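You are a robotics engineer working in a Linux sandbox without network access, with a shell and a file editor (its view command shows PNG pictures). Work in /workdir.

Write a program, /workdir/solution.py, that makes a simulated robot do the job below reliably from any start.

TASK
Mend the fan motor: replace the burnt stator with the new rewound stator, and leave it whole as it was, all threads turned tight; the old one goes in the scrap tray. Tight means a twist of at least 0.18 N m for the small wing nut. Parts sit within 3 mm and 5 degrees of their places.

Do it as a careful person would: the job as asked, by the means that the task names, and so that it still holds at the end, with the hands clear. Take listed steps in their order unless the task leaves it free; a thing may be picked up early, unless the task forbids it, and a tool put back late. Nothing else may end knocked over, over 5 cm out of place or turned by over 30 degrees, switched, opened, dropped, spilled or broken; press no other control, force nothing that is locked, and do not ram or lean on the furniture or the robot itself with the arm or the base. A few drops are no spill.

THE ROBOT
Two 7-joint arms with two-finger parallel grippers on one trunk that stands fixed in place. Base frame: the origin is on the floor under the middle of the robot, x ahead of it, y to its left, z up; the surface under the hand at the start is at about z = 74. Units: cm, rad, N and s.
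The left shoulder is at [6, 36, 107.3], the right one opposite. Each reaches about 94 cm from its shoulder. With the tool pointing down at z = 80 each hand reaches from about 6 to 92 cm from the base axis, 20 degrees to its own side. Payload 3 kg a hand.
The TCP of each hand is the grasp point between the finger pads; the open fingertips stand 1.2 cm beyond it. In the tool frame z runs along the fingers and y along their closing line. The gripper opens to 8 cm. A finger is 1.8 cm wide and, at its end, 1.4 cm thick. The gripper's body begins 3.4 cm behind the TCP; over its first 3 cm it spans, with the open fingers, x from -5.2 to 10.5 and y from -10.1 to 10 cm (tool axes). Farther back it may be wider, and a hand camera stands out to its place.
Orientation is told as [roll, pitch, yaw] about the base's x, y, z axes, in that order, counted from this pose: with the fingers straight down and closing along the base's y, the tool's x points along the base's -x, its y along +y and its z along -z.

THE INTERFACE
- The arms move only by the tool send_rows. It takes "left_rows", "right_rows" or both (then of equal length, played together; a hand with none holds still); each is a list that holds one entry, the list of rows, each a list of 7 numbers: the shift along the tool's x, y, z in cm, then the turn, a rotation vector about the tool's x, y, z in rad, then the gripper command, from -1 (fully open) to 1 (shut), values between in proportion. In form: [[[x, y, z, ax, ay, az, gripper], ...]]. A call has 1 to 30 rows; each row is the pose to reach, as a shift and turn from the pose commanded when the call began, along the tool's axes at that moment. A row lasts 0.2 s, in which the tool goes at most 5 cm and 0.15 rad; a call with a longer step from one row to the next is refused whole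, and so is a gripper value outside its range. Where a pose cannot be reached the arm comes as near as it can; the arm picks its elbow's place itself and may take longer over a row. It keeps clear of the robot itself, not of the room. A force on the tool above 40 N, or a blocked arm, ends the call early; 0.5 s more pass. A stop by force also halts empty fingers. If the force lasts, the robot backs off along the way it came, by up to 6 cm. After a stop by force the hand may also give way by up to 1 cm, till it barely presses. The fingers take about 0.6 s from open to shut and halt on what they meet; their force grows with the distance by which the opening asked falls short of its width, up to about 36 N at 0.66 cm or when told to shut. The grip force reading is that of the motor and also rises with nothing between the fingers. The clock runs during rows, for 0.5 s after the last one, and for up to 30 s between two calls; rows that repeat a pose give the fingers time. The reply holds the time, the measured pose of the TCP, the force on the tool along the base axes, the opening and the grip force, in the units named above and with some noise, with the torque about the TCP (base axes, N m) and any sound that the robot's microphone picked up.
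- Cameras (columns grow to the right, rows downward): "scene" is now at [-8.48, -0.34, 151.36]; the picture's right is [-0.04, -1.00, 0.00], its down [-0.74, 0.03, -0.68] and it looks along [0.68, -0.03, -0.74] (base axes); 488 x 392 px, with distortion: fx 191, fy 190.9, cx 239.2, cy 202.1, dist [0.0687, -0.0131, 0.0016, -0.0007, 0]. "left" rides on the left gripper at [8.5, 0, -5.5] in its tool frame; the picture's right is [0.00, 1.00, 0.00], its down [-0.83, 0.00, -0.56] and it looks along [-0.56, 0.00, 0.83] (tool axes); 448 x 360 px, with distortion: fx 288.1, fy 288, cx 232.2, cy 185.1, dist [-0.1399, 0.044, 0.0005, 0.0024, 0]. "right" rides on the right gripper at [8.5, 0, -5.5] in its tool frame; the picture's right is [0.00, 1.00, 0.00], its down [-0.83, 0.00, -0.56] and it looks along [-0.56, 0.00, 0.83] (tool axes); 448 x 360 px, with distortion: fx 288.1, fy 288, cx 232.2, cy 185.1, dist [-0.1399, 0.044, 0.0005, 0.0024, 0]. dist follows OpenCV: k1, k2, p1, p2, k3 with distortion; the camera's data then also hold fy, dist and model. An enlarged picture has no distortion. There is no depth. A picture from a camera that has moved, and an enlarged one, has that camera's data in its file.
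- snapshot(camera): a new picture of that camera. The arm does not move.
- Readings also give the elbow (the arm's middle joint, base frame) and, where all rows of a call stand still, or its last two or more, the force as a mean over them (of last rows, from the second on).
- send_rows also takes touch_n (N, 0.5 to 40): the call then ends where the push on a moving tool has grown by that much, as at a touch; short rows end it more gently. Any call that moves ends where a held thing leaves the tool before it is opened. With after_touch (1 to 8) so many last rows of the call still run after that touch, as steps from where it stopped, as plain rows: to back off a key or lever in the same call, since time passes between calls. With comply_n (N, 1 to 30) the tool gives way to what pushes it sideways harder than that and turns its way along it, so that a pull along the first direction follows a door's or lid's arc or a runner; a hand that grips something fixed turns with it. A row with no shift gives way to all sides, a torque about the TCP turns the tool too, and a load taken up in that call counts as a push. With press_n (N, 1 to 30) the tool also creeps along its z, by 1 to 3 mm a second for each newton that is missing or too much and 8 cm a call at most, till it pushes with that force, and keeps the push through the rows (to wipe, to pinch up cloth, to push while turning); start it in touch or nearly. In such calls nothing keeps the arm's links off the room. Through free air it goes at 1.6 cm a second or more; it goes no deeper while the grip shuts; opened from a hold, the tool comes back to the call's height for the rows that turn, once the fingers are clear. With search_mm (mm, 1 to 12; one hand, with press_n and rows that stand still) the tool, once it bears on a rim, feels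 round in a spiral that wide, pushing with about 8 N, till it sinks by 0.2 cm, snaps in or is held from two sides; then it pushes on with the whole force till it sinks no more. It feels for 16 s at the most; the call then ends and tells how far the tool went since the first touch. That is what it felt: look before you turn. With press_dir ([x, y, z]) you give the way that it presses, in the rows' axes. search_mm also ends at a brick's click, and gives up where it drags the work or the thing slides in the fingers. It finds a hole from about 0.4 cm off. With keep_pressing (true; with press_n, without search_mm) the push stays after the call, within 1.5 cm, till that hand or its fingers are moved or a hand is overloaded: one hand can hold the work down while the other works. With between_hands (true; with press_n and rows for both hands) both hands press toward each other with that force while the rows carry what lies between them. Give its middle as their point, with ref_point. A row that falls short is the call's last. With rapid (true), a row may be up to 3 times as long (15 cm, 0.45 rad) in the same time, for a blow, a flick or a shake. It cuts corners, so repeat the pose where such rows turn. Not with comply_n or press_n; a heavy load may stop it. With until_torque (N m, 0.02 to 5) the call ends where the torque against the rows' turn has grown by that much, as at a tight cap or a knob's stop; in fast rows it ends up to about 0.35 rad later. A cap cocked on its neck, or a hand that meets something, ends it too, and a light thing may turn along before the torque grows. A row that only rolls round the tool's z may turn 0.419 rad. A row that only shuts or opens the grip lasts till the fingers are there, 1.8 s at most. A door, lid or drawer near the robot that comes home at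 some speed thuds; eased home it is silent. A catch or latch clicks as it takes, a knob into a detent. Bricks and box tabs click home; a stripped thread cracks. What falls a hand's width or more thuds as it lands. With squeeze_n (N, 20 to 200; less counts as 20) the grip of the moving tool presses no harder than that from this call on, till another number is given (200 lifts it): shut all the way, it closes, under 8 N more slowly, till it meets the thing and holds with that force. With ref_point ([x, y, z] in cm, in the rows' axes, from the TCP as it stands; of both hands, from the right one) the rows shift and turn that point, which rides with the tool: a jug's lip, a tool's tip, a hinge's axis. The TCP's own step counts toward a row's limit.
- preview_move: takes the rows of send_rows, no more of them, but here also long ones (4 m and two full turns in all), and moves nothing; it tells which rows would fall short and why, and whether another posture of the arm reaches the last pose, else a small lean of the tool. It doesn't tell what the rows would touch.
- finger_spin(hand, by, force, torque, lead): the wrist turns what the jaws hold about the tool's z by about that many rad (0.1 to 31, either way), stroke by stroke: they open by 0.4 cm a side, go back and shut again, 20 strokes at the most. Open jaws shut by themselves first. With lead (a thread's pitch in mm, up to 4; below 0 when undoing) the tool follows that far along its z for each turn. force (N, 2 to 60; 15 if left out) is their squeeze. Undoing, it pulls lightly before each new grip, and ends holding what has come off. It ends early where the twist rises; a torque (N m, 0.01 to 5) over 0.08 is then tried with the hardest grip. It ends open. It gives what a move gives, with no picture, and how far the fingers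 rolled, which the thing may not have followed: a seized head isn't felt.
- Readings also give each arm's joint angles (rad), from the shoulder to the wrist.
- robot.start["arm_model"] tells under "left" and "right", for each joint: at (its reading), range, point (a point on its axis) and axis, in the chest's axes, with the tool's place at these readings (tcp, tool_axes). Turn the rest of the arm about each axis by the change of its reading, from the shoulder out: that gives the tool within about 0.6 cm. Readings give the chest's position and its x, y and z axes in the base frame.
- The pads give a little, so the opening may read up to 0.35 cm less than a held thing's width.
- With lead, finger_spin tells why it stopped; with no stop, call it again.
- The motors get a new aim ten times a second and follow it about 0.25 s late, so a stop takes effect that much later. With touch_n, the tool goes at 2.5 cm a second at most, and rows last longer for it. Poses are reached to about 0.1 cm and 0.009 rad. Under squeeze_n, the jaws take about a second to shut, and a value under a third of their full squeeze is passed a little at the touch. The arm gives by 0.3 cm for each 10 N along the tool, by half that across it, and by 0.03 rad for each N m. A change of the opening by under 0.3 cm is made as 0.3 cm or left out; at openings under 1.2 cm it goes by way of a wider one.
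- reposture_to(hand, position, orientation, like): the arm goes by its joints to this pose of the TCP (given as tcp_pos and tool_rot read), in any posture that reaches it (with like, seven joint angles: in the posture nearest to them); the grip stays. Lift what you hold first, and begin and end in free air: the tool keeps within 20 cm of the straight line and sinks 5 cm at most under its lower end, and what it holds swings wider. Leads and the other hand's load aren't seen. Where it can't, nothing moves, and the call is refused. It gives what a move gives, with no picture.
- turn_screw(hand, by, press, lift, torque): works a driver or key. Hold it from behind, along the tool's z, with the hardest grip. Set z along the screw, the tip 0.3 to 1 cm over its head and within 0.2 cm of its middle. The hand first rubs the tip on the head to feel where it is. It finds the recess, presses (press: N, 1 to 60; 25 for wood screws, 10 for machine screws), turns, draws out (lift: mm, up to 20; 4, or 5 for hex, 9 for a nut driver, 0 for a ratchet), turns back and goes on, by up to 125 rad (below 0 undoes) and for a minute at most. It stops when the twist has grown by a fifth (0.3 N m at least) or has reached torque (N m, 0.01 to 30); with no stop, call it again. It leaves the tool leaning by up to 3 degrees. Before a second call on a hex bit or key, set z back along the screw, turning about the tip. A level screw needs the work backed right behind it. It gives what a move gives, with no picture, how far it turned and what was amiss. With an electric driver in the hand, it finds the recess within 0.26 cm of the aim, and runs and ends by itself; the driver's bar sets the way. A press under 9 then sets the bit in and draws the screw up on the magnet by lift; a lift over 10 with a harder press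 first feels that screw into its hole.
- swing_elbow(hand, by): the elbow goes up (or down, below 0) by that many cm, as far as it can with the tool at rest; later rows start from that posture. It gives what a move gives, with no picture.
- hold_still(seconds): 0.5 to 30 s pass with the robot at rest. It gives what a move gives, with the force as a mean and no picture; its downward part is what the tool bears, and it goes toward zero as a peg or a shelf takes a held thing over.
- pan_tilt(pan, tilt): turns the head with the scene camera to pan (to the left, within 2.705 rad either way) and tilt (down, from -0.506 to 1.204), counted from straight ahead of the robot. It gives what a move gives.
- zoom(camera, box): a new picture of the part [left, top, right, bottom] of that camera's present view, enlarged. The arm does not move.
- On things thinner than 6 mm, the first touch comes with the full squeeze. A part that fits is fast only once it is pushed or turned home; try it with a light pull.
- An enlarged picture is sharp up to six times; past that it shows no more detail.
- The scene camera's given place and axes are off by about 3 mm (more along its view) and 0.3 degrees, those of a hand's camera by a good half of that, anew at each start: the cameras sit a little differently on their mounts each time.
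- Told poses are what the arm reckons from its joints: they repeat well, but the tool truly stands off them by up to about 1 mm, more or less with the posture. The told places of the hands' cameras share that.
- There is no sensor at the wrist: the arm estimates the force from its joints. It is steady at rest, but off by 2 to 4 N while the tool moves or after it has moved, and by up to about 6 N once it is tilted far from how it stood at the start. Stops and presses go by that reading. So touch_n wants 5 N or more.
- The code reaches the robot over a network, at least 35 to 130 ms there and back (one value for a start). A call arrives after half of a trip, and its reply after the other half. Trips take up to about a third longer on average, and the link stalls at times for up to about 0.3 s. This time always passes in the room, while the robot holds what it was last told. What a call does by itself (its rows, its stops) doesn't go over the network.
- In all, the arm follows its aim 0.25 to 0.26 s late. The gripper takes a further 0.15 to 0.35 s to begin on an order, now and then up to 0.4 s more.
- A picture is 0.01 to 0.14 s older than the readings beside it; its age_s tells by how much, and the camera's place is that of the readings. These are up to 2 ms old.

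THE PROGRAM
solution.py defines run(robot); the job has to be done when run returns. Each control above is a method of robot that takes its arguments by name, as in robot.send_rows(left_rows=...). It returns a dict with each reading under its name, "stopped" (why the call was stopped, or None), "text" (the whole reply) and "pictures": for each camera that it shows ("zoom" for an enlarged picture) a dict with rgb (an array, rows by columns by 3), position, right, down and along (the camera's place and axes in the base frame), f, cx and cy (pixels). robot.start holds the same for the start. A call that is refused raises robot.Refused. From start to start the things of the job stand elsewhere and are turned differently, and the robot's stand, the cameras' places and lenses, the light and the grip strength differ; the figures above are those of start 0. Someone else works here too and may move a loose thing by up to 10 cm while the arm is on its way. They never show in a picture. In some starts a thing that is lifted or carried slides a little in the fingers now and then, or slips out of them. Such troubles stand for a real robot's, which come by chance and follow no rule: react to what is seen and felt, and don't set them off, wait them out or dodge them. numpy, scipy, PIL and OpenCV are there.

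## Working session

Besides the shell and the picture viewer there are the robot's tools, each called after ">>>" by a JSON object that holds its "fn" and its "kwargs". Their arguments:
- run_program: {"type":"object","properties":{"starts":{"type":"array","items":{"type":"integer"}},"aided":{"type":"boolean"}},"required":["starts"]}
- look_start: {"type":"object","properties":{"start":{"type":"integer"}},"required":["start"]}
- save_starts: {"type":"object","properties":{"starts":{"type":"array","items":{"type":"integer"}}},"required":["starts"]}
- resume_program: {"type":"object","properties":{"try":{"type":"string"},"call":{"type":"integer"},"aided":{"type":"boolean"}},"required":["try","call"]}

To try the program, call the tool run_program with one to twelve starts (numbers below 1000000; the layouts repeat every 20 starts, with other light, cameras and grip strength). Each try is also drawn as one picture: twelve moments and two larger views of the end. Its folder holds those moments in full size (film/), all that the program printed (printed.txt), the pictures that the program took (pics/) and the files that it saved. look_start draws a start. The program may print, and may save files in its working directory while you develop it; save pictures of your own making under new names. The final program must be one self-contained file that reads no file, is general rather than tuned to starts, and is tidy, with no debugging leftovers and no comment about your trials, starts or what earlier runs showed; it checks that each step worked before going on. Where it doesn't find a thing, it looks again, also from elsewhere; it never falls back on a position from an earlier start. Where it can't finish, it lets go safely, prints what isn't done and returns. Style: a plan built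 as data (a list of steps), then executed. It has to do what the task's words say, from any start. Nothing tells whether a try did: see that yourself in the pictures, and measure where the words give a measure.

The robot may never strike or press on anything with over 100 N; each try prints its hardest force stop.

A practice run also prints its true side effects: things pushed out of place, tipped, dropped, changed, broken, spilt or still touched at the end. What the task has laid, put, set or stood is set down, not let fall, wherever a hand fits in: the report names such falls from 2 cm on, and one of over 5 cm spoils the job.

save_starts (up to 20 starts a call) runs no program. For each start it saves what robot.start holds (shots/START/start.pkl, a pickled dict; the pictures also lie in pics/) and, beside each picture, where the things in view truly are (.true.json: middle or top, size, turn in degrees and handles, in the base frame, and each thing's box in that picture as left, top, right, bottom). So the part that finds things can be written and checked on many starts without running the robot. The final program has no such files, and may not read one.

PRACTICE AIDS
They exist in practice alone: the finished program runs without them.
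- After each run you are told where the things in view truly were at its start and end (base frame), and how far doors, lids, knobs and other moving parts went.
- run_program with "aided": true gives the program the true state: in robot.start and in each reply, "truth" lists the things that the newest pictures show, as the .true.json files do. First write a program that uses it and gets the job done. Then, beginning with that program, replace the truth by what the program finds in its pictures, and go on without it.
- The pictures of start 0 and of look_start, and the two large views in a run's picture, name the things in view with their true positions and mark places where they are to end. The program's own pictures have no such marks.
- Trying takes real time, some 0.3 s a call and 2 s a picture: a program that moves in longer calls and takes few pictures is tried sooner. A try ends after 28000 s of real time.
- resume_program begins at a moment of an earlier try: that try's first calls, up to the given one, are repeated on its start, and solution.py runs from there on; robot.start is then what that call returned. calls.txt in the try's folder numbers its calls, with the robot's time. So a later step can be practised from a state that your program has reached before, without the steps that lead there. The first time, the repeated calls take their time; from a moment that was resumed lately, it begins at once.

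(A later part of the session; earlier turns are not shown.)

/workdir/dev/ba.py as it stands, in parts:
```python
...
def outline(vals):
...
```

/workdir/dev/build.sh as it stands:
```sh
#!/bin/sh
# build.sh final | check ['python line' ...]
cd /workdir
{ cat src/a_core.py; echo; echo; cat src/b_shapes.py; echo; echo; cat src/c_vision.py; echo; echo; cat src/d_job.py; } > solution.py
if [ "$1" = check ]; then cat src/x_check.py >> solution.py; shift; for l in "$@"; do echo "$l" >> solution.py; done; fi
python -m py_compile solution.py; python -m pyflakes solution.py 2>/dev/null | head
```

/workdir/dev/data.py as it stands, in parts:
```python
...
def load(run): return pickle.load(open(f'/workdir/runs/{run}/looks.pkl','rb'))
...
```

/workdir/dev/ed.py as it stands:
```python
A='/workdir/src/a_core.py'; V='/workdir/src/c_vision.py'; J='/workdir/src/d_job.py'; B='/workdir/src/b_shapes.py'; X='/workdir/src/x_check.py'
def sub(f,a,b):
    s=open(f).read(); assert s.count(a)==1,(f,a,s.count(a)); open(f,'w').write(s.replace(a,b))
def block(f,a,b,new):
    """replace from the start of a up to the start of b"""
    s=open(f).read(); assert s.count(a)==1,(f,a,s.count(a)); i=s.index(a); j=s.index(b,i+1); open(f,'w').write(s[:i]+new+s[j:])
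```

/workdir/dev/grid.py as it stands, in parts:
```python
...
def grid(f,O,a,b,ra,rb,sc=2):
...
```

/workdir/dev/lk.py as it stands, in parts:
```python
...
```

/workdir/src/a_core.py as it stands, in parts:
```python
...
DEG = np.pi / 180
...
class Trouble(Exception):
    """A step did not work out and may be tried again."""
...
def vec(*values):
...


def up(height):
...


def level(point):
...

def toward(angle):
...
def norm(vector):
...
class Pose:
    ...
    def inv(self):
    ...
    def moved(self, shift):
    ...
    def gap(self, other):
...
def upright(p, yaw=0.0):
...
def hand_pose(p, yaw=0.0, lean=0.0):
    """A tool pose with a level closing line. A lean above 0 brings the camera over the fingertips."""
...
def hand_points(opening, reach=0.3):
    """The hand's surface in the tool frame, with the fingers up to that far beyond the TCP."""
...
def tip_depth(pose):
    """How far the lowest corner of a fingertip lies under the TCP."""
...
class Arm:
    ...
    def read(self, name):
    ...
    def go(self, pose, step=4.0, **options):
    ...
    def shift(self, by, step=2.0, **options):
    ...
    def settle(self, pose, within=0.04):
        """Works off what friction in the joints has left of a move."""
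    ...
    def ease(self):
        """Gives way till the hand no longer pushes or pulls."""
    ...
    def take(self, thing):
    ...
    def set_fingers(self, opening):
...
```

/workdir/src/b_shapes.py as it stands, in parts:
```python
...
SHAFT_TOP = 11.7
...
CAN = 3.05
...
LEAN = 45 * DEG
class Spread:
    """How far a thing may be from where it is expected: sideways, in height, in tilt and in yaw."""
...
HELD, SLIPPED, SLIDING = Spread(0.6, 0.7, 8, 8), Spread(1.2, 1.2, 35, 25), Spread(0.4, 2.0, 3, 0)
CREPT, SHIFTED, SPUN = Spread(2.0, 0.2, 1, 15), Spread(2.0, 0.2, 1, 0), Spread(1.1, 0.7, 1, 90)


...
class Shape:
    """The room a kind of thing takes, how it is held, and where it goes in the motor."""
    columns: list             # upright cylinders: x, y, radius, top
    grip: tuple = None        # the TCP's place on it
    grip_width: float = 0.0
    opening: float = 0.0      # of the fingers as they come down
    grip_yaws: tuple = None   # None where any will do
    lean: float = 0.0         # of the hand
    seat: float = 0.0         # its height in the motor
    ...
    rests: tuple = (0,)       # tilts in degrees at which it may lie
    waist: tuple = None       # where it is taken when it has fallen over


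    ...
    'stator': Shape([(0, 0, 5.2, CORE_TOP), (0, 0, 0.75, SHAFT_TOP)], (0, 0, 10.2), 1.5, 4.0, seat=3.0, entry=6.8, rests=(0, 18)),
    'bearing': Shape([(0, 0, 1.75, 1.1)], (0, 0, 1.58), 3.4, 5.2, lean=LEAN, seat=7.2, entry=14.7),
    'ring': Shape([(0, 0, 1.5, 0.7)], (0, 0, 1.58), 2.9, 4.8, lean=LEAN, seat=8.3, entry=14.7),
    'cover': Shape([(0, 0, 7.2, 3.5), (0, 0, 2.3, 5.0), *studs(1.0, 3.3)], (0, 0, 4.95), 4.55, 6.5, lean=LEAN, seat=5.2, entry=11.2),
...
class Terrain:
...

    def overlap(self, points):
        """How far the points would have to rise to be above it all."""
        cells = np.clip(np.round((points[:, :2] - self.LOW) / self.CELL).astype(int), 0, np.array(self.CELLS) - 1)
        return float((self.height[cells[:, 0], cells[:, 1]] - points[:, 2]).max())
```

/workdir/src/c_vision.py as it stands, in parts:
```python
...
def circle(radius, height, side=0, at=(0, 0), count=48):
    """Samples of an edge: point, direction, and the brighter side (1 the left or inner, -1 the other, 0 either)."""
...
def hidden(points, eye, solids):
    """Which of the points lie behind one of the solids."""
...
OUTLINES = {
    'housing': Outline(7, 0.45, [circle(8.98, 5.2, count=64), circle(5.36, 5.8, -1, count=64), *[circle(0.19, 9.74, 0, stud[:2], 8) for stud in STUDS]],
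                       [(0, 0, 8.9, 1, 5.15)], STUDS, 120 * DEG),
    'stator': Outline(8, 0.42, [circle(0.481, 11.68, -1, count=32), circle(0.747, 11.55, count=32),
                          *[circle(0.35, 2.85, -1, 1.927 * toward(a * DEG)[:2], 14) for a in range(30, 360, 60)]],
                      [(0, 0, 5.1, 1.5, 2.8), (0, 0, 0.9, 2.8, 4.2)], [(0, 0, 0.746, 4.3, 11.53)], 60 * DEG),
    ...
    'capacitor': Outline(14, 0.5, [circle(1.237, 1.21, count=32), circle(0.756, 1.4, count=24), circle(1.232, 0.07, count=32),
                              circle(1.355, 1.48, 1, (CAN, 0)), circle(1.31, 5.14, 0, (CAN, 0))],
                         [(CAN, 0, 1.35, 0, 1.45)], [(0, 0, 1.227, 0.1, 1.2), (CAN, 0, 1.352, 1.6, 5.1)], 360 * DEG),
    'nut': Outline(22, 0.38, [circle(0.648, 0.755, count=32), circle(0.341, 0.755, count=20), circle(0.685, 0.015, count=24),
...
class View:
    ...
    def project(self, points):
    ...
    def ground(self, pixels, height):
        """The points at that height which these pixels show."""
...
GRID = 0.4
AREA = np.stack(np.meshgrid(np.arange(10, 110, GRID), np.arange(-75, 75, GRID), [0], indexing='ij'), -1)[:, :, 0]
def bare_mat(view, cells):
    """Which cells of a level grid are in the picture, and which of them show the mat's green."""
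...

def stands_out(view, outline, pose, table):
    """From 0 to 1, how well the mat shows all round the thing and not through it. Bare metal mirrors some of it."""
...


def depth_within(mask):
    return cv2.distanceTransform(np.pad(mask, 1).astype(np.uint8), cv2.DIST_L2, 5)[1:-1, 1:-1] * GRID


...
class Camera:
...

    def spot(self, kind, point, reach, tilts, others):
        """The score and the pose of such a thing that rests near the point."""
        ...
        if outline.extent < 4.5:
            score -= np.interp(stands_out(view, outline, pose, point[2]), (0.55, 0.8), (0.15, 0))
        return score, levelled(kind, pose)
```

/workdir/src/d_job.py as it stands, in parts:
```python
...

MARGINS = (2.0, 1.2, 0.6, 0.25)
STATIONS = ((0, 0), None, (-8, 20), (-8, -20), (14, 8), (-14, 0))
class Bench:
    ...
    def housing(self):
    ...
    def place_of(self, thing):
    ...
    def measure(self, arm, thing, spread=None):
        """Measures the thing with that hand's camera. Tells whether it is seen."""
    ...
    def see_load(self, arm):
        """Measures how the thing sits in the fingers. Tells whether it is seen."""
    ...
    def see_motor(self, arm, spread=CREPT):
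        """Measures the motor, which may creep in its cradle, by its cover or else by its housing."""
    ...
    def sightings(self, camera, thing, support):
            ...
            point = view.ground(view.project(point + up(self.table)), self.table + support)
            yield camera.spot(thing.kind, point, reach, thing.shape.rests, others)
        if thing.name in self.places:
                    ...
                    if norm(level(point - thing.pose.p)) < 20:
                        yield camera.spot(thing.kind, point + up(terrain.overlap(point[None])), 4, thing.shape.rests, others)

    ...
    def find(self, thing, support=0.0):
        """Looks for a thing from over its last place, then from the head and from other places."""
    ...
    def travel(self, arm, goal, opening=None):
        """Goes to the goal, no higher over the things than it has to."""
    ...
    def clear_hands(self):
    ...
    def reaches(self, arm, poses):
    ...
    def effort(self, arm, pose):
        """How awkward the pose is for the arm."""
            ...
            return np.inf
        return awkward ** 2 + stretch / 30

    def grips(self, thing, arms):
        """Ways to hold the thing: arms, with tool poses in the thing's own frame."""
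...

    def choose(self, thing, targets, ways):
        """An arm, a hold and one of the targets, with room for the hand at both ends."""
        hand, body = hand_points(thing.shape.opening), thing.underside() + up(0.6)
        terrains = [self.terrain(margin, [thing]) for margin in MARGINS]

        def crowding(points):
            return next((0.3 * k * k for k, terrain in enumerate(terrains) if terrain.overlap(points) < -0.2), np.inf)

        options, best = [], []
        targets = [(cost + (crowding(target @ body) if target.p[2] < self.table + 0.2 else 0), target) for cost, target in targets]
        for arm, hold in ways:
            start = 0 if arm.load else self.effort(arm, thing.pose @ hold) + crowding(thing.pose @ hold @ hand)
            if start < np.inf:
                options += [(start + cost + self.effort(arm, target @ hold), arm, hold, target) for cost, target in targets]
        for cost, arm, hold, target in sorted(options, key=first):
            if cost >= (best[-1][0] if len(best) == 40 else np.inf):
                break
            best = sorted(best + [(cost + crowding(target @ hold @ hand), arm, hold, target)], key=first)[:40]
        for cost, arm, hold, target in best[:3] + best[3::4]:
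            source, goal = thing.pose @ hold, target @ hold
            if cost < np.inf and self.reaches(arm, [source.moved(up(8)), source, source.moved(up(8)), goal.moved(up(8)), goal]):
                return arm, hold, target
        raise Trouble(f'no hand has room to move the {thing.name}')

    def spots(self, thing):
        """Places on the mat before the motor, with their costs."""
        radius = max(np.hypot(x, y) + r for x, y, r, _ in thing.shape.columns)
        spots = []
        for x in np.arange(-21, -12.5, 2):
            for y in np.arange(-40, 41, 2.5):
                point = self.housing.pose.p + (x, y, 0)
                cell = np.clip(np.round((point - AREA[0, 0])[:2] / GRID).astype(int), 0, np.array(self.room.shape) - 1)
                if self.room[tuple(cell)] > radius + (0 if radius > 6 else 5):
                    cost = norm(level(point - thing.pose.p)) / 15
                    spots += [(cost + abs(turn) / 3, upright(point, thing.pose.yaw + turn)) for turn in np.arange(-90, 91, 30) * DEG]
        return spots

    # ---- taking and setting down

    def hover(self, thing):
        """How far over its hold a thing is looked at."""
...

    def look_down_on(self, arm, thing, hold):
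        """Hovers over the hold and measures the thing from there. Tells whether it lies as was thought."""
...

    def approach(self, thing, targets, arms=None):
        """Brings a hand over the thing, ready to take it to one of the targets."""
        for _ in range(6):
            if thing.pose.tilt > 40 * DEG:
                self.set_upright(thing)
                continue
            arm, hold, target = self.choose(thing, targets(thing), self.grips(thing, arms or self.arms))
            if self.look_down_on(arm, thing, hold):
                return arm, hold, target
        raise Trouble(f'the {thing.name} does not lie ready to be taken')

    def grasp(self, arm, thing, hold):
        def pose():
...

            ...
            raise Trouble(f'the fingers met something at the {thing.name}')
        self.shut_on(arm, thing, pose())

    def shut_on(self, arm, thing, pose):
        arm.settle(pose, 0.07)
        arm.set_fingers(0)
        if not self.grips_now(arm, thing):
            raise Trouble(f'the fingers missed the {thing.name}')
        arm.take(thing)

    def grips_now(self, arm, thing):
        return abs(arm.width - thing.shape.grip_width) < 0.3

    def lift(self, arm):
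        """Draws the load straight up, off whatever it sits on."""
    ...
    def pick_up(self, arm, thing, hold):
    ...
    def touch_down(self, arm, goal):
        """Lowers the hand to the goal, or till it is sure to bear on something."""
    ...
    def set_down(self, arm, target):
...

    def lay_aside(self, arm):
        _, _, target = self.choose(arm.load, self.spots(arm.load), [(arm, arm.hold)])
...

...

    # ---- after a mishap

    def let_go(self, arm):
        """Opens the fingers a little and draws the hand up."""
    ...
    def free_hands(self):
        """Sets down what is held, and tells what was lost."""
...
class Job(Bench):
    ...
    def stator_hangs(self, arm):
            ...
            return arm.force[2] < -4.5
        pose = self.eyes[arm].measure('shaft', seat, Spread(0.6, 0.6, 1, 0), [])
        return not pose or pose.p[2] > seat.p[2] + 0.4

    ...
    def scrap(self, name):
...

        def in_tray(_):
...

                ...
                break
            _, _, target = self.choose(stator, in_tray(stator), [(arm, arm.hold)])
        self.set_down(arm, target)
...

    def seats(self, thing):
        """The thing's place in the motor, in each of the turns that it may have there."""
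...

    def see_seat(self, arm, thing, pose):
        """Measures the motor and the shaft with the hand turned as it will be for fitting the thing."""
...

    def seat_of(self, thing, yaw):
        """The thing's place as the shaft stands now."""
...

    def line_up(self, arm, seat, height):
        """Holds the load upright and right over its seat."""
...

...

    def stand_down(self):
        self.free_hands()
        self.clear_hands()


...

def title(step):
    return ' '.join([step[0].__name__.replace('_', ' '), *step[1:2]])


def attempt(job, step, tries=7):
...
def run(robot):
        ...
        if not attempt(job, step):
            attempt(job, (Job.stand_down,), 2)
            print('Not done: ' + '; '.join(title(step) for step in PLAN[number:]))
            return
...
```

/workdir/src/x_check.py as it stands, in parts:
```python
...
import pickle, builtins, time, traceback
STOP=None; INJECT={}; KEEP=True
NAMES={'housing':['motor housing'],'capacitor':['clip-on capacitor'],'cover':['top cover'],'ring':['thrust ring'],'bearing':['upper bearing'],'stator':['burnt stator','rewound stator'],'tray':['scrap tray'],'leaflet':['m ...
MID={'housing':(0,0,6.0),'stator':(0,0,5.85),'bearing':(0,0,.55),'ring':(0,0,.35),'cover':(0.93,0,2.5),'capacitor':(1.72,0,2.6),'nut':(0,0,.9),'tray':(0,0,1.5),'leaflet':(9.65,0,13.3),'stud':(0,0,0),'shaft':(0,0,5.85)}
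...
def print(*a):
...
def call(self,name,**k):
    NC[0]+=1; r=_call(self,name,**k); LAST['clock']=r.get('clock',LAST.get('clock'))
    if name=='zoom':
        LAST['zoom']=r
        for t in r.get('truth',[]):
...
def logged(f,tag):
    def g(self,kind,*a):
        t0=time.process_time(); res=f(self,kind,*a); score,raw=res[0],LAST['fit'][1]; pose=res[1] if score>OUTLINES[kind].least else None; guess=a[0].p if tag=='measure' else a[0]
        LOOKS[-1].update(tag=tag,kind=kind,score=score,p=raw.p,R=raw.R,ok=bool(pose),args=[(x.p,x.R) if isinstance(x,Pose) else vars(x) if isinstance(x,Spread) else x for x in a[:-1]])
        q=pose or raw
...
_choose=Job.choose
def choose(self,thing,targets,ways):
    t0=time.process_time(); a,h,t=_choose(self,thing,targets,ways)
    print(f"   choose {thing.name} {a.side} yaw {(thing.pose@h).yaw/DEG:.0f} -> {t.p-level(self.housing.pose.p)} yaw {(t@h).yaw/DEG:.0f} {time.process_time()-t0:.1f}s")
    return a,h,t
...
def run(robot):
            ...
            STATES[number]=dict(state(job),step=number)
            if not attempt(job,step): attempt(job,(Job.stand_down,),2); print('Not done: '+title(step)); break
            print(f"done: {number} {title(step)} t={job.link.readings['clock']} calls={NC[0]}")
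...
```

```bash
cd /workdir && cp -r src /tmp/src_035 && python - <<'EOF'
exec(open('/workdir/dev/ed.py').read())
# --- vision
sub(V,"""circle(1.355, 1.48, 1, (CAN, 0)), circle(1.31, 5.14, 0, (CAN, 0))],
                         [(CAN, 0, 1.35, 0, 1.45)], [(0, 0, 1.227, 0.1, 1.2), (CAN, 0, 1.352, 1.6, 5.1)], 360 * DEG),""",
"""circle(1.355, 1.48, 1, (CAN, 0)), circle(1.31, 5.14, 0, (CAN, 0)), circle(1.36, 0.03, 0, (CAN, 0))],
                         rods=[(0, 0, 1.227, 0.1, 1.2), (CAN, 0, 1.352, 0.05, 5.1)], period=360 * DEG),""")
block(V,"def stands_out(","def depth_within(",'''def at_cells(grid, points):
    """The values of a grid over AREA at these points."""
    cells = np.clip(np.round((points - AREA[0, 0])[..., :2] / GRID).astype(int), 0, np.array(grid.shape) - 1)
    return grid[cells[..., 0], cells[..., 1]]


def stands_out(view, outline, pose, table, room):
    """From 0 to 1, how well the mat shows all round the thing and not through it. Bare metal mirrors some of it."""
    steps = np.linspace(-2, 2, 60) * outline.extent
    cells = view.ground(view.project(pose @ outline.bulk), table) + np.stack(np.meshgrid(steps, steps, [0]), -1)[:, :, 0]
    shown, mat = bare_mat(view, cells)
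    shown &= at_cells(room, cells) > 0.5
    points, eye, mat = pose.inv() @ cells[shown], pose.inv() @ view.pose.p, mat[shown]
    within, near, far = (hidden(points, eye, outline.solids + vec(0, 0, 1, -1, 1) * by) for by in (0, 0.25, 0.8))
    return min(2.5 * (within & ~mat).sum() / (within.sum() + 1), (far & ~near & mat).sum() / ((far & ~near).sum() + 1))


''')
sub(V,"def spot(self, kind, point, reach, tilts, others):","def spot(self, kind, point, reach, tilts, room, others):")
sub(V,"stands_out(view, outline, pose, point[2])","stands_out(view, outline, pose, point[2], room)")
sub(J,"yield camera.spot(thing.kind, point, reach, thing.shape.rests, others)","yield camera.spot(thing.kind, point, reach, thing.shape.rests, self.room, others)")
sub(J,"yield camera.spot(thing.kind, point + up(terrain.overlap(point[None])), 4, thing.shape.rests, others)",
      "yield camera.spot(thing.kind, point + up(terrain.overlap(point)), 4, thing.shape.rests, self.room, others)")
sub(X,"else x for x in a[:-1]])","else x for x in a[:-1] if np.size(x)<100])")
# --- terrain
block(B,"    def overlap(self, points):","        cells = np.clip",'''    def under(self, points):
''')
sub(B,"""        cells = np.clip(np.round((points[:, :2] - self.LOW) / self.CELL).astype(int), 0, np.array(self.CELLS) - 1)
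        return float((self.height[cells[:, 0], cells[:, 1]] - points[:, 2]).max())
""",'''        cells = np.clip(np.round((points[..., :2] - self.LOW) / self.CELL).astype(int), 0, np.array(self.CELLS) - 1)
        return self.height[cells[..., 0], cells[..., 1]]

    def overlap(self, points):
        """How far the points would have to rise to be above it all."""
        return float((self.under(points) - points[..., 2]).max())
''')
sub(B,"lean=LEAN, seat=7.2, entry=14.7),","lean=LEAN, seat=7.2, entry=14.7,\n                     rests=(0, 90), waist=(0, 0, 0.55)),")
sub(B,"lean=LEAN, seat=8.3, entry=14.7),","lean=LEAN, seat=8.3, entry=14.7,\n                  rests=(0, 90), waist=(0, 0, 0.35)),")
sub(B,"# where it is taken when it has fallen over","# where it is taken when the usual grip will not do")
# --- job
sub(J,"MARGINS = (2.0, 1.2, 0.6, 0.25)","MARGINS = (2.0, 1.2, 0.6, 0.2)")
sub(J,"""        return awkward ** 2 + stretch / 30
""","""        cramped = max(32 - norm(level(pose @ up(-21) - arm.shoulder)), 0)
        return awkward ** 2 + stretch / 30 + cramped / 2
""")
block(J,"    def choose(self, thing, targets, ways):","    # ---- taking and setting down",'''    def choose(self, thing, targets, ways):
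        """An arm, a hold and one of the targets, with room for the hand at both ends. None if there is no such way."""
        hand, terrains = hand_points(thing.shape.opening), [self.terrain(margin, [thing]) for margin in MARGINS]

        def crowding(pose):
            points = pose @ hand
            return next((0.3 * k * k for k, terrain in enumerate(terrains) if terrain.overlap(points) < -MARGINS[k] / 2), np.inf)

        options, best = [], []
        for arm, hold in ways:
            start = 0 if arm.load else self.effort(arm, thing.pose @ hold) + crowding(thing.pose @ hold)
            if start < np.inf:
                options += [(start + cost + self.effort(arm, target @ hold), arm, hold, target) for cost, target in targets]
        for cost, arm, hold, target in sorted(options, key=first):
            if cost >= (best[-1][0] if len(best) == 80 else np.inf):
                break
            best = sorted(best + [(cost + crowding(target @ hold), arm, hold, target)], key=first)[:80]
        for cost, arm, hold, target in best[:3] + best[3::6]:
            source, goal = thing.pose @ hold, target @ hold
            if cost < np.inf and self.reaches(arm, [source.moved(up(8)), source, source.moved(up(8)), goal.moved(up(8)), goal]):
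                return arm, hold, target
        return None

    def free_points(self, thing):
        """Points on the mat with their costs, which grow with the way there and near the edge and other things."""
        radius = max(np.hypot(x, y) + r for x, y, r, _ in thing.shape.columns)
        heights = self.terrain(0, [thing]).under(AREA) - self.table
        to_any, to_tall = (depth_within(heights < height) for height in (0, 4.5))
        costs = norm(AREA - level(thing.pose.p)) / 20
        for distance, wanted in ((self.room, 16), (to_any - radius, 7), (to_tall, 12)):
            costs += (np.maximum(wanted - distance, 0) / 5) ** 2
        usable = (to_any > radius + 1.2) & (self.room > radius + 1)
        usable, costs, points = (grid[::7, ::7] for grid in (usable, costs, AREA + up(self.table)))
        return sorted(zip(costs[usable], points[usable]), key=first)[:120]

    def spots(self, thing):
        return [(cost + abs(turn) / 3, upright(point, thing.pose.yaw + turn))
                for cost, point in self.free_points(thing) for turn in np.arange(-90, 91, 30) * DEG]

''')
block(J,"    def approach(self, thing, targets, arms=None):","    def grasp(",'''    def way_for(self, thing, targets, arms):
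        """An arm, a hold and one of the targets. A thing that lies badly for that is first set right."""
        for _ in range(4):
            way = thing.pose.tilt < 40 * DEG and self.choose(thing, targets(thing), self.grips(thing, arms))
            if way:
                return way
            if not thing.mounted:
                self.set_right(thing)
        raise Trouble(f'no hand has room to move the {thing.name}')

    def approach(self, thing, targets, arms=None):
        """Brings a hand over the thing, ready to take it to one of the targets."""
        for _ in range(4):
            arm, hold, target = self.way_for(thing, targets, arms or self.arms)
            if self.look_down_on(arm, thing, hold):
                return arm, hold, target
        raise Trouble(f'the {thing.name} does not lie ready to be taken')

''')
sub(J,"""        self.shut_on(arm, thing, pose())

    def shut_on(self, arm, thing, pose):
        arm.settle(pose, 0.07)
        arm.set_fingers(0)
        if not self.grips_now(arm, thing):
            raise Trouble(f'the fingers missed the {thing.name}')
        arm.take(thing)

    def grips_now(self, arm, thing):
        return abs(arm.width - thing.shape.grip_width) < 0.3
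""","""        self.shut_on(arm, thing, pose())

    def shut_on(self, arm, thing, pose, any_width=False):
        arm.settle(pose, 0.07)
        arm.set_fingers(0)
        if not (self.grips_now(arm, thing) or any_width and arm.width > 0.15):
            raise Trouble(f'the fingers missed the {thing.name}')
        arm.take(thing)

    def grips_now(self, arm, thing):
        return abs(arm.width - thing.shape.grip_width) < 0.3
""")
block(J,"    def lay_aside(self, arm):","    # ---- after a mishap",'''    def target_for_load(self, arm, targets):
        way = self.choose(arm.load, targets(arm.load), [(arm, arm.hold)])
        if not way:
            raise Trouble(f'there is no room to set the {arm.load.name} down')
        return way[2]

    def lay_aside(self, arm):
        self.set_down(arm, self.target_for_load(arm, self.spots))

    # ---- a thing that has fallen over, or lies too close to another

    def first_with_room(self, thing, options):
        """Of options (cost, arm, tool pose), the best for which the hand has room and reach."""
        hand, terrain = hand_points(thing.shape.opening), self.terrain(0.5, [thing], 0.15)
        free = (option for option in sorted(options, key=first) if terrain.overlap(option[2] @ hand) < 0)
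        for _, (_, arm, pose) in zip(range(40), free):
            if self.reaches(arm, [pose.moved(up(8)), pose]):
                return arm, pose
        raise Trouble(f'no hand has room to set the {thing.name} right')

    def odd_grips(self, thing):
        """Holds with a level closing line and the fingertips clear of what the thing lies on, best from its top end."""
        x, y, axis = thing.pose.R.T
        if thing.kind == 'nut':
            lines = [x, y] if axis[2] > 0.9 else [x]
        elif axis[2] > 0.9:
            lines = [toward(turn * DEG) for turn in range(0, 180, 20)]
        else:
            lines = [y if axis[2] < -0.9 else np.cross(up(1), axis)]
        waist = thing.pose @ vec(*(thing.shape.waist or thing.shape.grip))
        floor = (thing.pose @ OUTLINES[thing.kind].points)[:, 2].min()
        for yaw in (np.arctan2(line[1], line[0]) + turn * DEG for line in lines for turn in (-90, 90)):
            for lean in np.arange(-30, 55, 5) * DEG:
                pose = hand_pose(waist, yaw, lean)
                pose = pose.moved(pose.R[:, 2] * min((waist[2] - floor - tip_depth(pose) - 0.05) / np.cos(lean), 0))
                askew, outward = np.arccos(np.clip(-pose.R[:, 2] @ axis, -1, 1)) / DEG, max(-pose.R[0, 2], 0)
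                for arm in self.arms:
                    yield askew + 30 * outward + 20 * (lean > 0) * (axis[2] < 0.9) + norm(level(waist - arm.shoulder)) / 4, arm, pose

    def set_right(self, thing):
        """Takes the thing any way that there is room for, and stands it on a free spot."""
        arm, pose = self.first_with_room(thing, self.odd_grips(thing))
        hold = thing.pose.inv() @ pose
        if not self.look_down_on(arm, thing, hold):
            return
        _, _, pose = min(self.odd_grips(thing), key=lambda option: option[2].gap(thing.pose @ hold)[1])
        arm.go(pose.moved(up(1.5)), 0.5, touch_n=12)
        arm.settle(pose.moved(up(1.0)), 0.07)
        if pose.p[2] - tip_depth(pose) < self.table + 0.3:
            self.touch_down(arm, pose)
            arm.ease()
        else:
            arm.go(pose, 0.3, touch_n=8)
        self.shut_on(arm, thing, arm.pose, any_width=True)
        self.lift(arm)
        self.see_load(arm)
        if thing.pose.tilt < 15 * DEG:
            return self.lay_aside(arm)
        self.tip_up(arm)

    def tip_up(self, arm):
        """Sets the load down as nearly upright as the hand can lean."""
        thing, options = arm.load, []
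        for cost, point in self.free_points(thing)[:30]:
            for lean in range(-40, 66, 5):
                pose = hand_pose(point, np.copysign(90 * DEG, lean) * arm.sign, lean * DEG)
                turned = pose @ arm.hold.inv()
                depth = max(pose.p[2] - (turned @ OUTLINES[thing.kind].points)[:, 2].min(), tip_depth(pose))
                options.append((max(turned.tilt / DEG, 8) + 5 * cost + self.effort(arm, hand_pose(point)), arm, pose.moved(up(depth))))
        _, goal = self.first_with_room(thing, options)
        self.travel(arm, goal.moved(up(1.2)))
        self.touch_down(arm, goal)
        arm.load = None
        arm.set_fingers(thing.shape.opening)
        thing.pose = arm.pose @ arm.hold.inv()
        arm.shift(up(5))
        self.find(thing)

''')
sub(J,"_, _, target = self.choose(stator, in_tray(stator), [(arm, arm.hold)])","target = self.target_for_load(arm, in_tray)")
sub(J,"""        if thing.pose.tilt > 40 * DEG:
            self.approach(thing, self.seats)
        arm, hold, target = self.choose(thing, self.seats(thing), self.grips(thing, self.arms))
        self.see_seat(arm, thing, target @ hold)
        arm, hold, target = self.approach(thing, self.seats)
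        self.pick_up(arm, thing, hold)
        seat = self.seat_of(thing, target.yaw)
""","""        arm, hold, target = self.way_for(thing, self.seats, self.arms)
        axis = self.see_axis(arm, thing, target @ hold)
        arm, hold, target = self.approach(thing, self.seats)
        self.pick_up(arm, thing, hold)
        seat = upright(level(axis) + up(target.p[2]), target.yaw)
""")
block(J,"    def see_seat(self, arm, thing, pose):","    def line_up(",'''    def see_axis(self, arm, thing, pose):
        """Measures the bore or the shaft that the thing is to go to, with the hand turned as it will be then."""
        self.travel(arm, Pose(level(pose.p) + up(self.table + 21), pose.R))
        self.see_motor(arm)
        if thing.kind == 'stator':
            return self.housing.pose.p
        shaft = self.eyes[arm].measure('shaft', self.place_of(self.things['rewound stator']), SHAFT, [])
        if not shaft:
            raise Trouble('the shaft is not seen')
        return shaft @ up(SHAFT_TOP)

''')
sub(J,"measure('shaft', seat, Spread(0.6, 0.6, 1, 0), [])","measure('shaft', seat, SHAFT, [])")
sub(B,"CREPT, SHIFTED, SPUN = Spread(2.0, 0.2, 1, 15), Spread(2.0, 0.2, 1, 0), Spread(1.1, 0.7, 1, 90)",
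      "CREPT, SHIFTED, SPUN = Spread(2.0, 0.2, 1, 15), Spread(2.0, 0.2, 1, 0), Spread(1.1, 0.7, 1, 90)\nSHAFT = Spread(0.8, 0.4, 0.5, 0)")
sub(J,"""    def stand_down(self):
        self.free_hands()
        self.clear_hands()
""","""    def lower_loads(self):
        \"\"\"Sets whatever is still held straight down.\"\"\"
        for arm in self.arms:
            if arm.load:
                arm.shift(up(self.table - arm.pose.p[2]), 0.5, touch_n=10)
                self.let_go(arm)
""")
sub(J,"""

def title(step):""","""STAND_DOWN = [(Job.free_hands,), (Job.lower_loads,), (Job.clear_hands,)]


def title(step):""")
sub(J,"""            attempt(job, (Job.stand_down,), 2)
""","""            for last_step in STAND_DOWN:
                attempt(job, last_step, 1)
""")
sub(X,"attempt(job,(Job.stand_down,),2);","[attempt(job,s,1) for s in STAND_DOWN];")
sub(X,"""a,h,t=_choose(self,thing,targets,ways)
""","""way=_choose(self,thing,targets,ways)
    if not way: print('   choose',thing.name,'NO WAY'); return None
    a,h,t=way
""")
sub(X,"'shaft':['burnt stator']","'shaft':['burnt stator','rewound stator']")
sub(X,"    if name=='zoom':\n","    if (LAST['clock'] or 0)>LIMIT: raise SystemError('clock')\n    if name=='zoom':\n")
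sub(X,"STOP=None;","LIMIT=2000; STOP=None;")
EOF
dev/build.sh check; sed -n '/^PLAN/,/^def title/p' src/d_job.py | tail -8; cat dev/ev2.py
```

```text
    *[(Job.tighten, NUTS[k]) for k in (2, 0, 1, 1, 0, 2)],
    (Job.fit, 'capacitor'),
    (Job.clear_hands,),
]
STAND_DOWN = [(Job.free_hands,), (Job.lower_loads,), (Job.clear_hands,)]


def title(step):
"""re-run recorded measures with the present vision code: ev2.py 'run glob' kinds [mode]"""
import sys,glob,time,collections
exec(open('/workdir/dev/lk.py').read().split("if __name__")[0])
np.set_printoptions(precision=2,suppress=True)
TN={'housing':['motor housing'],'capacitor':['clip-on capacitor'],'cover':['top cover'],'ring':['thrust ring'],'bearing':['upper bearing'],'stator':['burnt stator','rewound stator'],'tray':['scrap tray'],'leaflet':['motor leaflet'],'nut':['small wing nut'],'stud':['motor housing']}
MID={'housing':(0,0,6.0),'stator':(0,0,5.85),'bearing':(0,0,.55),'ring':(0,0,.35),'cover':(0.93,0,2.5),'capacitor':(1.72,0,2.6),'nut':(0,0,.9),'tray':(0,0,1.5),'leaflet':(9.65,0,13.3),'stud':(0,0,0)}
def error(l,kind,pose):
    T=[t for t in l['truth'] or [] if t['name'] in TN[kind]]
    if not T or kind=='stud': return None
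    c=pose@vec(*MID[kind]); t=min(T,key=lambda t:norm(vec(*t['centre'])-c))
    z=(t['centre'][2]+np.mean(t['foot_top_z']))/2
    yaw=(t['yaw']+(0 if kind in('nut','capacitor') else 90))*DEG
    dy=wrap(pose.yaw-yaw,0,OUTLINES[kind].period)/DEG if OUTLINES[kind].period and kind!='stator' else 0
    return c-(*t['centre'][:2],z),dy,t
def spread_of(d):
    return Spread(d['aside'],d['height'],d['tilt']/DEG,d['yaw']/DEG)
if __name__=='__main__':
    R=collections.defaultdict(list); kinds=sys.argv[2].split(',')
    for run in sorted(glob.glob('/workdir/runs/'+sys.argv[1])):
        run=os.path.basename(run)
        for k,l in enumerate(load(run)):
            if l['tag']!='measure' or (l['kind'] not in kinds and kinds!=['all']): continue
            kind=l['kind']; g=Pose(*l['args'][0]); sp=spread_of(l['args'][1]); v=getview(l)
            if kind=='stator': sp.yaw=30*DEG
            if len(sys.argv)>3: exec(sys.argv[3])
            t0=time.process_time(); s,p=locate(v,OUTLINES[kind],g,sp); p=levelled(kind,p); dt=time.process_time()-t0
            e=error(l,kind,p)
            if e is None: R[kind].append((s,0,0,0,dt)); continue
            R[kind].append((s,norm(e[0][:2]),abs(e[0][2]),abs(e[1]),dt))
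            if norm(e[0])>0.3 or abs(e[1])>3 or s<OUTLINES[kind].least+0.03: print(run,k,kind,f"{s:.2f} (was {l['score']:.2f})",e[0],f"yaw {e[1]:.1f} tt {e[2]['tilt']} aside {sp.aside} h {sp.height} {dt:.1f}s")
    for kind,r in R.items():
        r=np.array(r); print(kind,len(r),'score min/5%/med',np.percentile(r[:,0],[0,5,50]),'xy,z,yaw 50%',np.median(r[:,1:4],0),'95%',np.percentile(r[:,1:4],95,axis=0),f'time {r[:,4].mean():.2f} max {r[:,4].max():.1f}')
```

```bash
cd /workdir && wc -l src/*.py && cat src/a_core.py
```

```text
  267 src/a_core.py
   94 src/b_shapes.py
  401 src/c_vision.py
  930 src/d_job.py
  116 src/x_check.py
  151 src/x_truth.py
 1959 total
"""Mend the fan motor: strip it, swap the burnt stator for the rewound one, and build it up again.

Lengths are in cm and angles in rad. Poses are in the robot's base frame unless said otherwise.
"""
from dataclasses import dataclass

import cv2
import numpy as np
from scipy.spatial.transform import Rotation

DEG = np.pi / 180
FINGERS_DOWN = np.diag([-1.0, 1.0, -1.0])


class Trouble(Exception):
    """A step did not work out and may be tried again."""


# ---------------------------------------------------------------- geometry

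def vec(*values):
    return np.array(values, float)


def up(height):
    return vec(0, 0, height)


def level(point):
    return point * vec(1, 1, 0)


def toward(angle):
    return vec(np.cos(angle), np.sin(angle), 0)


def wrap(angle, middle=0.0, period=2 * np.pi):
    """The angle, shifted by whole periods to lie nearest to middle."""
    return (angle - middle + period / 2) % period + middle - period / 2


def spin(rotvec):
    return Rotation.from_rotvec(rotvec).as_matrix()


def rotvec(matrix):
    return Rotation.from_matrix(matrix).as_rotvec()


def norm(vector):
    return np.linalg.norm(vector, axis=-1)


def first(option):
    return option[0]


class Pose:
    def __init__(self, p=(0, 0, 0), R=np.eye(3)):
        self.p, self.R = vec(*p), R

    def __matmul__(self, other):
        if isinstance(other, Pose):
            return Pose(self @ other.p, self.R @ other.R)
        return other @ self.R.T + self.p

    def inv(self):
        return Pose(-self.R.T @ self.p, self.R.T)

    def moved(self, shift):
        return Pose(self.p + shift, self.R)

    def turned(self, angle, pivot=None):
        """Turned about the vertical through the pivot."""
        pivot = self.p if pivot is None else pivot
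        return Pose(pivot + spin(up(angle)) @ (self.p - pivot), spin(up(angle)) @ self.R)

    def blend(self, other, share):
        return Pose(self.p + share * (other.p - self.p), spin(share * rotvec(other.R @ self.R.T)) @ self.R)

    def gap(self, other):
        return norm(other.p - self.p), norm(rotvec(other.R @ self.R.T))

    @property
    def yaw(self):
        return np.arctan2(-self.R[0, 1], self.R[1, 1])

    @property
    def tilt(self):
        return np.arccos(np.clip(self.R[2, 2], -1, 1))


def upright(p, yaw=0.0):
    return Pose(p, spin(up(yaw)))


def hand_pose(p, yaw=0.0, lean=0.0):
    """A tool pose with a level closing line. A lean above 0 brings the camera over the fingertips."""
    return Pose(p, spin(up(yaw)) @ FINGERS_DOWN @ spin((0, lean, 0)))


def box_points(low, high, spacing=0.5):
    """Points on the faces of a box."""
    axes = [np.linspace(a, b, int(abs(b - a) / spacing) + 2) for a, b in zip(low, high)]
    points = np.stack(np.meshgrid(*axes), -1).reshape(-1, 3)
    return points[(np.isclose(points, low) | np.isclose(points, high)).any(1)]


# ---------------------------------------------------------------- the arms

HAND_BODY = np.vstack([
    box_points((-1.9, -10.1, -5.0), (1.9, 10.1, -3.4)),
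    box_points((-2.4, -10.3, -7.5), (2.4, 10.3, -5.0)),
    box_points((-3.2, -10.4, -12.0), (3.2, 10.4, -7.5), 1.0),
    box_points((-5.2, -1.8, -8.2), (-2.0, 1.8, -4.5)),
    box_points((7.2, -1.8, -8.2), (10.5, 1.8, -4.8)),
    box_points((2.0, -1.0, -9.5), (7.2, 1.0, -6.5)),
    box_points((-4.4, -4.4, -24.0), (4.4, 4.4, -10.7), 1.0)])
GIVE = 0.045
TIP = 1.2


def hand_points(opening, reach=0.3):
    """The hand's surface in the tool frame, with the fingers up to that far beyond the TCP."""
    finger = np.vstack([box_points((-0.9, 0, -0.6), (0.9, 1.4, reach)), box_points((-1.0, 0.3, -3.4), (1.0, 2.4, -1.2))])
    finger += (0, opening / 2, 0)
    return np.vstack([HAND_BODY, finger, finger * (1, -1, 1)])


def tip_depth(pose):
    """How far the lowest corner of a fingertip lies under the TCP."""
    return 0.9 * abs(pose.R[2, 0]) + TIP * abs(pose.R[2, 2])


class Link:
    """The robot, with its newest readings."""

    def __init__(self, robot):
        self.robot, self.readings = robot, robot.start

    def call(self, name, **arguments):
        try:
            reply = getattr(self.robot, name)(**arguments)
        except self.robot.Refused as refusal:
            raise Trouble(f'{name} was refused: {refusal}')
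        if 'left_tcp_pos' in reply:
            self.readings = reply
        return reply


class Arm:
    def __init__(self, link, side):
        self.link, self.side = link, side
        self.sign = 1 if side == 'left' else -1
        self.shoulder = vec(6, 36 * self.sign, 107.3)
        self.home = hand_pose((40, 40 * self.sign, 104))
        self.opening = 8.0
        self.load, self.hold, self.load_width = None, None, 0.0

    def read(self, name):
        return self.link.readings[f'{self.side}_{name}']

    @property
    def pose(self):
        return Pose(self.read('tcp_pos'), Rotation.from_euler('xyz', self.read('tool_rot')).as_matrix() @ FINGERS_DOWN)

    @property
    def width(self):
        return self.read('grip_width')

    @property
    def force(self):
        return vec(*self.read('wrist_force'))

    @property
    def twist(self):
        return self.read('ft_torque')[2]

    def yaw_of(self, pose):
        """The pose's yaw, counted the way round that the wrist can go."""
        return wrap(pose.yaw, -50 * DEG * self.sign)

    def route(self, start, goal, spacing=1.0, turn=5 * DEG):
        """Poses on the straight line from start to goal that keep the wrist within its range."""
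        yaws = self.yaw_of(start), self.yaw_of(goal)
        start, goal = start.turned(-yaws[0]), goal.turned(-yaws[1])
        far, bent = start.gap(goal)
        count = int(max(far / spacing, (bent + abs(yaws[1] - yaws[0])) / turn)) + 1
        return [start.blend(goal, s).turned(yaws[0] + s * (yaws[1] - yaws[0])) for s in np.linspace(0, 1, count + 1)]

    def rows(self, poses):
        here, rows, turn = self.pose.inv(), [], np.zeros(3)
        for step in (here @ pose for pose in poses):
            short = rotvec(step.R)
            long = short * (1 - 2 * np.pi / max(norm(short), 1e-9))
            turn = short if norm(short - turn) <= norm(long - turn) else long
            rows.append([float(x) for x in (*step.p, *turn, 1 - self.opening / 4)])
        return {f'{self.side}_rows': [rows]}

    def reaches(self, goals):
        """Whether the arm can go through these poses, one after the other."""
        poses = [self.pose]
        for goal in goals:
            poses += self.route(poses[-1], goal, 40, 70 * DEG)[1:]
        return 'every row is in reach' in self.link.call('preview_move', **self.rows(poses[1:31]))['text']

    def send(self, poses, **options):
        """One call of send_rows. Tells whether it ended at the touch or twist that was asked for."""
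        stop = self.link.call('send_rows', **self.rows(poses), **options)['stopped']
        if self.load and abs(self.width - self.load_width) > 0.45:
            self.load_width = self.width
            raise Trouble(f'the {self.load.name} slipped in the fingers')
        if stop and not ('as was asked' in stop or 'search_mm' in options):
            raise Trouble(f'the {self.side} arm stopped: {stop[:100]}')
        return bool(stop)

    def follow(self, poses, step=4.0, turn=0.13, slack=1.2, **options):
        """Goes through the poses, in rows no longer than step. Tells whether a touch ended it."""
        rows, last = [], self.pose
        for pose in poses:
            far, bent = last.gap(pose)
            count = int(max(far / step, bent / turn)) + 1
            rows += [last.blend(pose, (k + 1) / count) for k in range(count)]
            last = pose
        while rows:
            count = next((k for k, row in enumerate(rows) if k == 30 or self.pose.gap(row)[1] > 2.5), len(rows))
            batch, rows = rows[:count], rows[count:]
            if self.send(batch, **options):
                return True
            far, bent = self.pose.gap(batch[-1])
            if far > slack or bent > slack * 3.5 * DEG:
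                raise Trouble(f'the {self.side} arm fell short by {far:.1f} cm and {bent / DEG:.0f} degrees')
        return False

    def go(self, pose, step=4.0, **options):
        return self.follow([pose], step, **options)

    def shift(self, by, step=2.0, **options):
        return self.go(self.pose.moved(by), step, **options)

    def settle(self, pose, within=0.04):
        """Works off what friction in the joints has left of a move."""
        for _ in range(4):
            far, bent = self.pose.gap(pose)
            if far < within and bent < 0.3 * DEG:
                return
            if self.go(pose, 1.0, touch_n=10):
                raise Trouble(f'the {self.side} hand met something')

    def ease(self):
        """Gives way till the hand no longer pushes or pulls."""
        if abs(self.force[2]) > 5:
            self.shift(up(self.force[2] * GIVE), 0.4, slack=2.5)

    def take(self, thing):
        self.load, self.hold, self.load_width = thing, thing.pose.inv() @ self.pose, self.width

    def set_fingers(self, opening):
        self.opening = opening
        self.send([self.pose])

    def press(self, newtons, rows=6, **options):
        """Pushes straight down with that force."""
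        down = [float(x) for x in self.pose.R.T @ up(-1)]
        self.send([self.pose] * rows, press_n=newtons, press_dir=down, **options)
```

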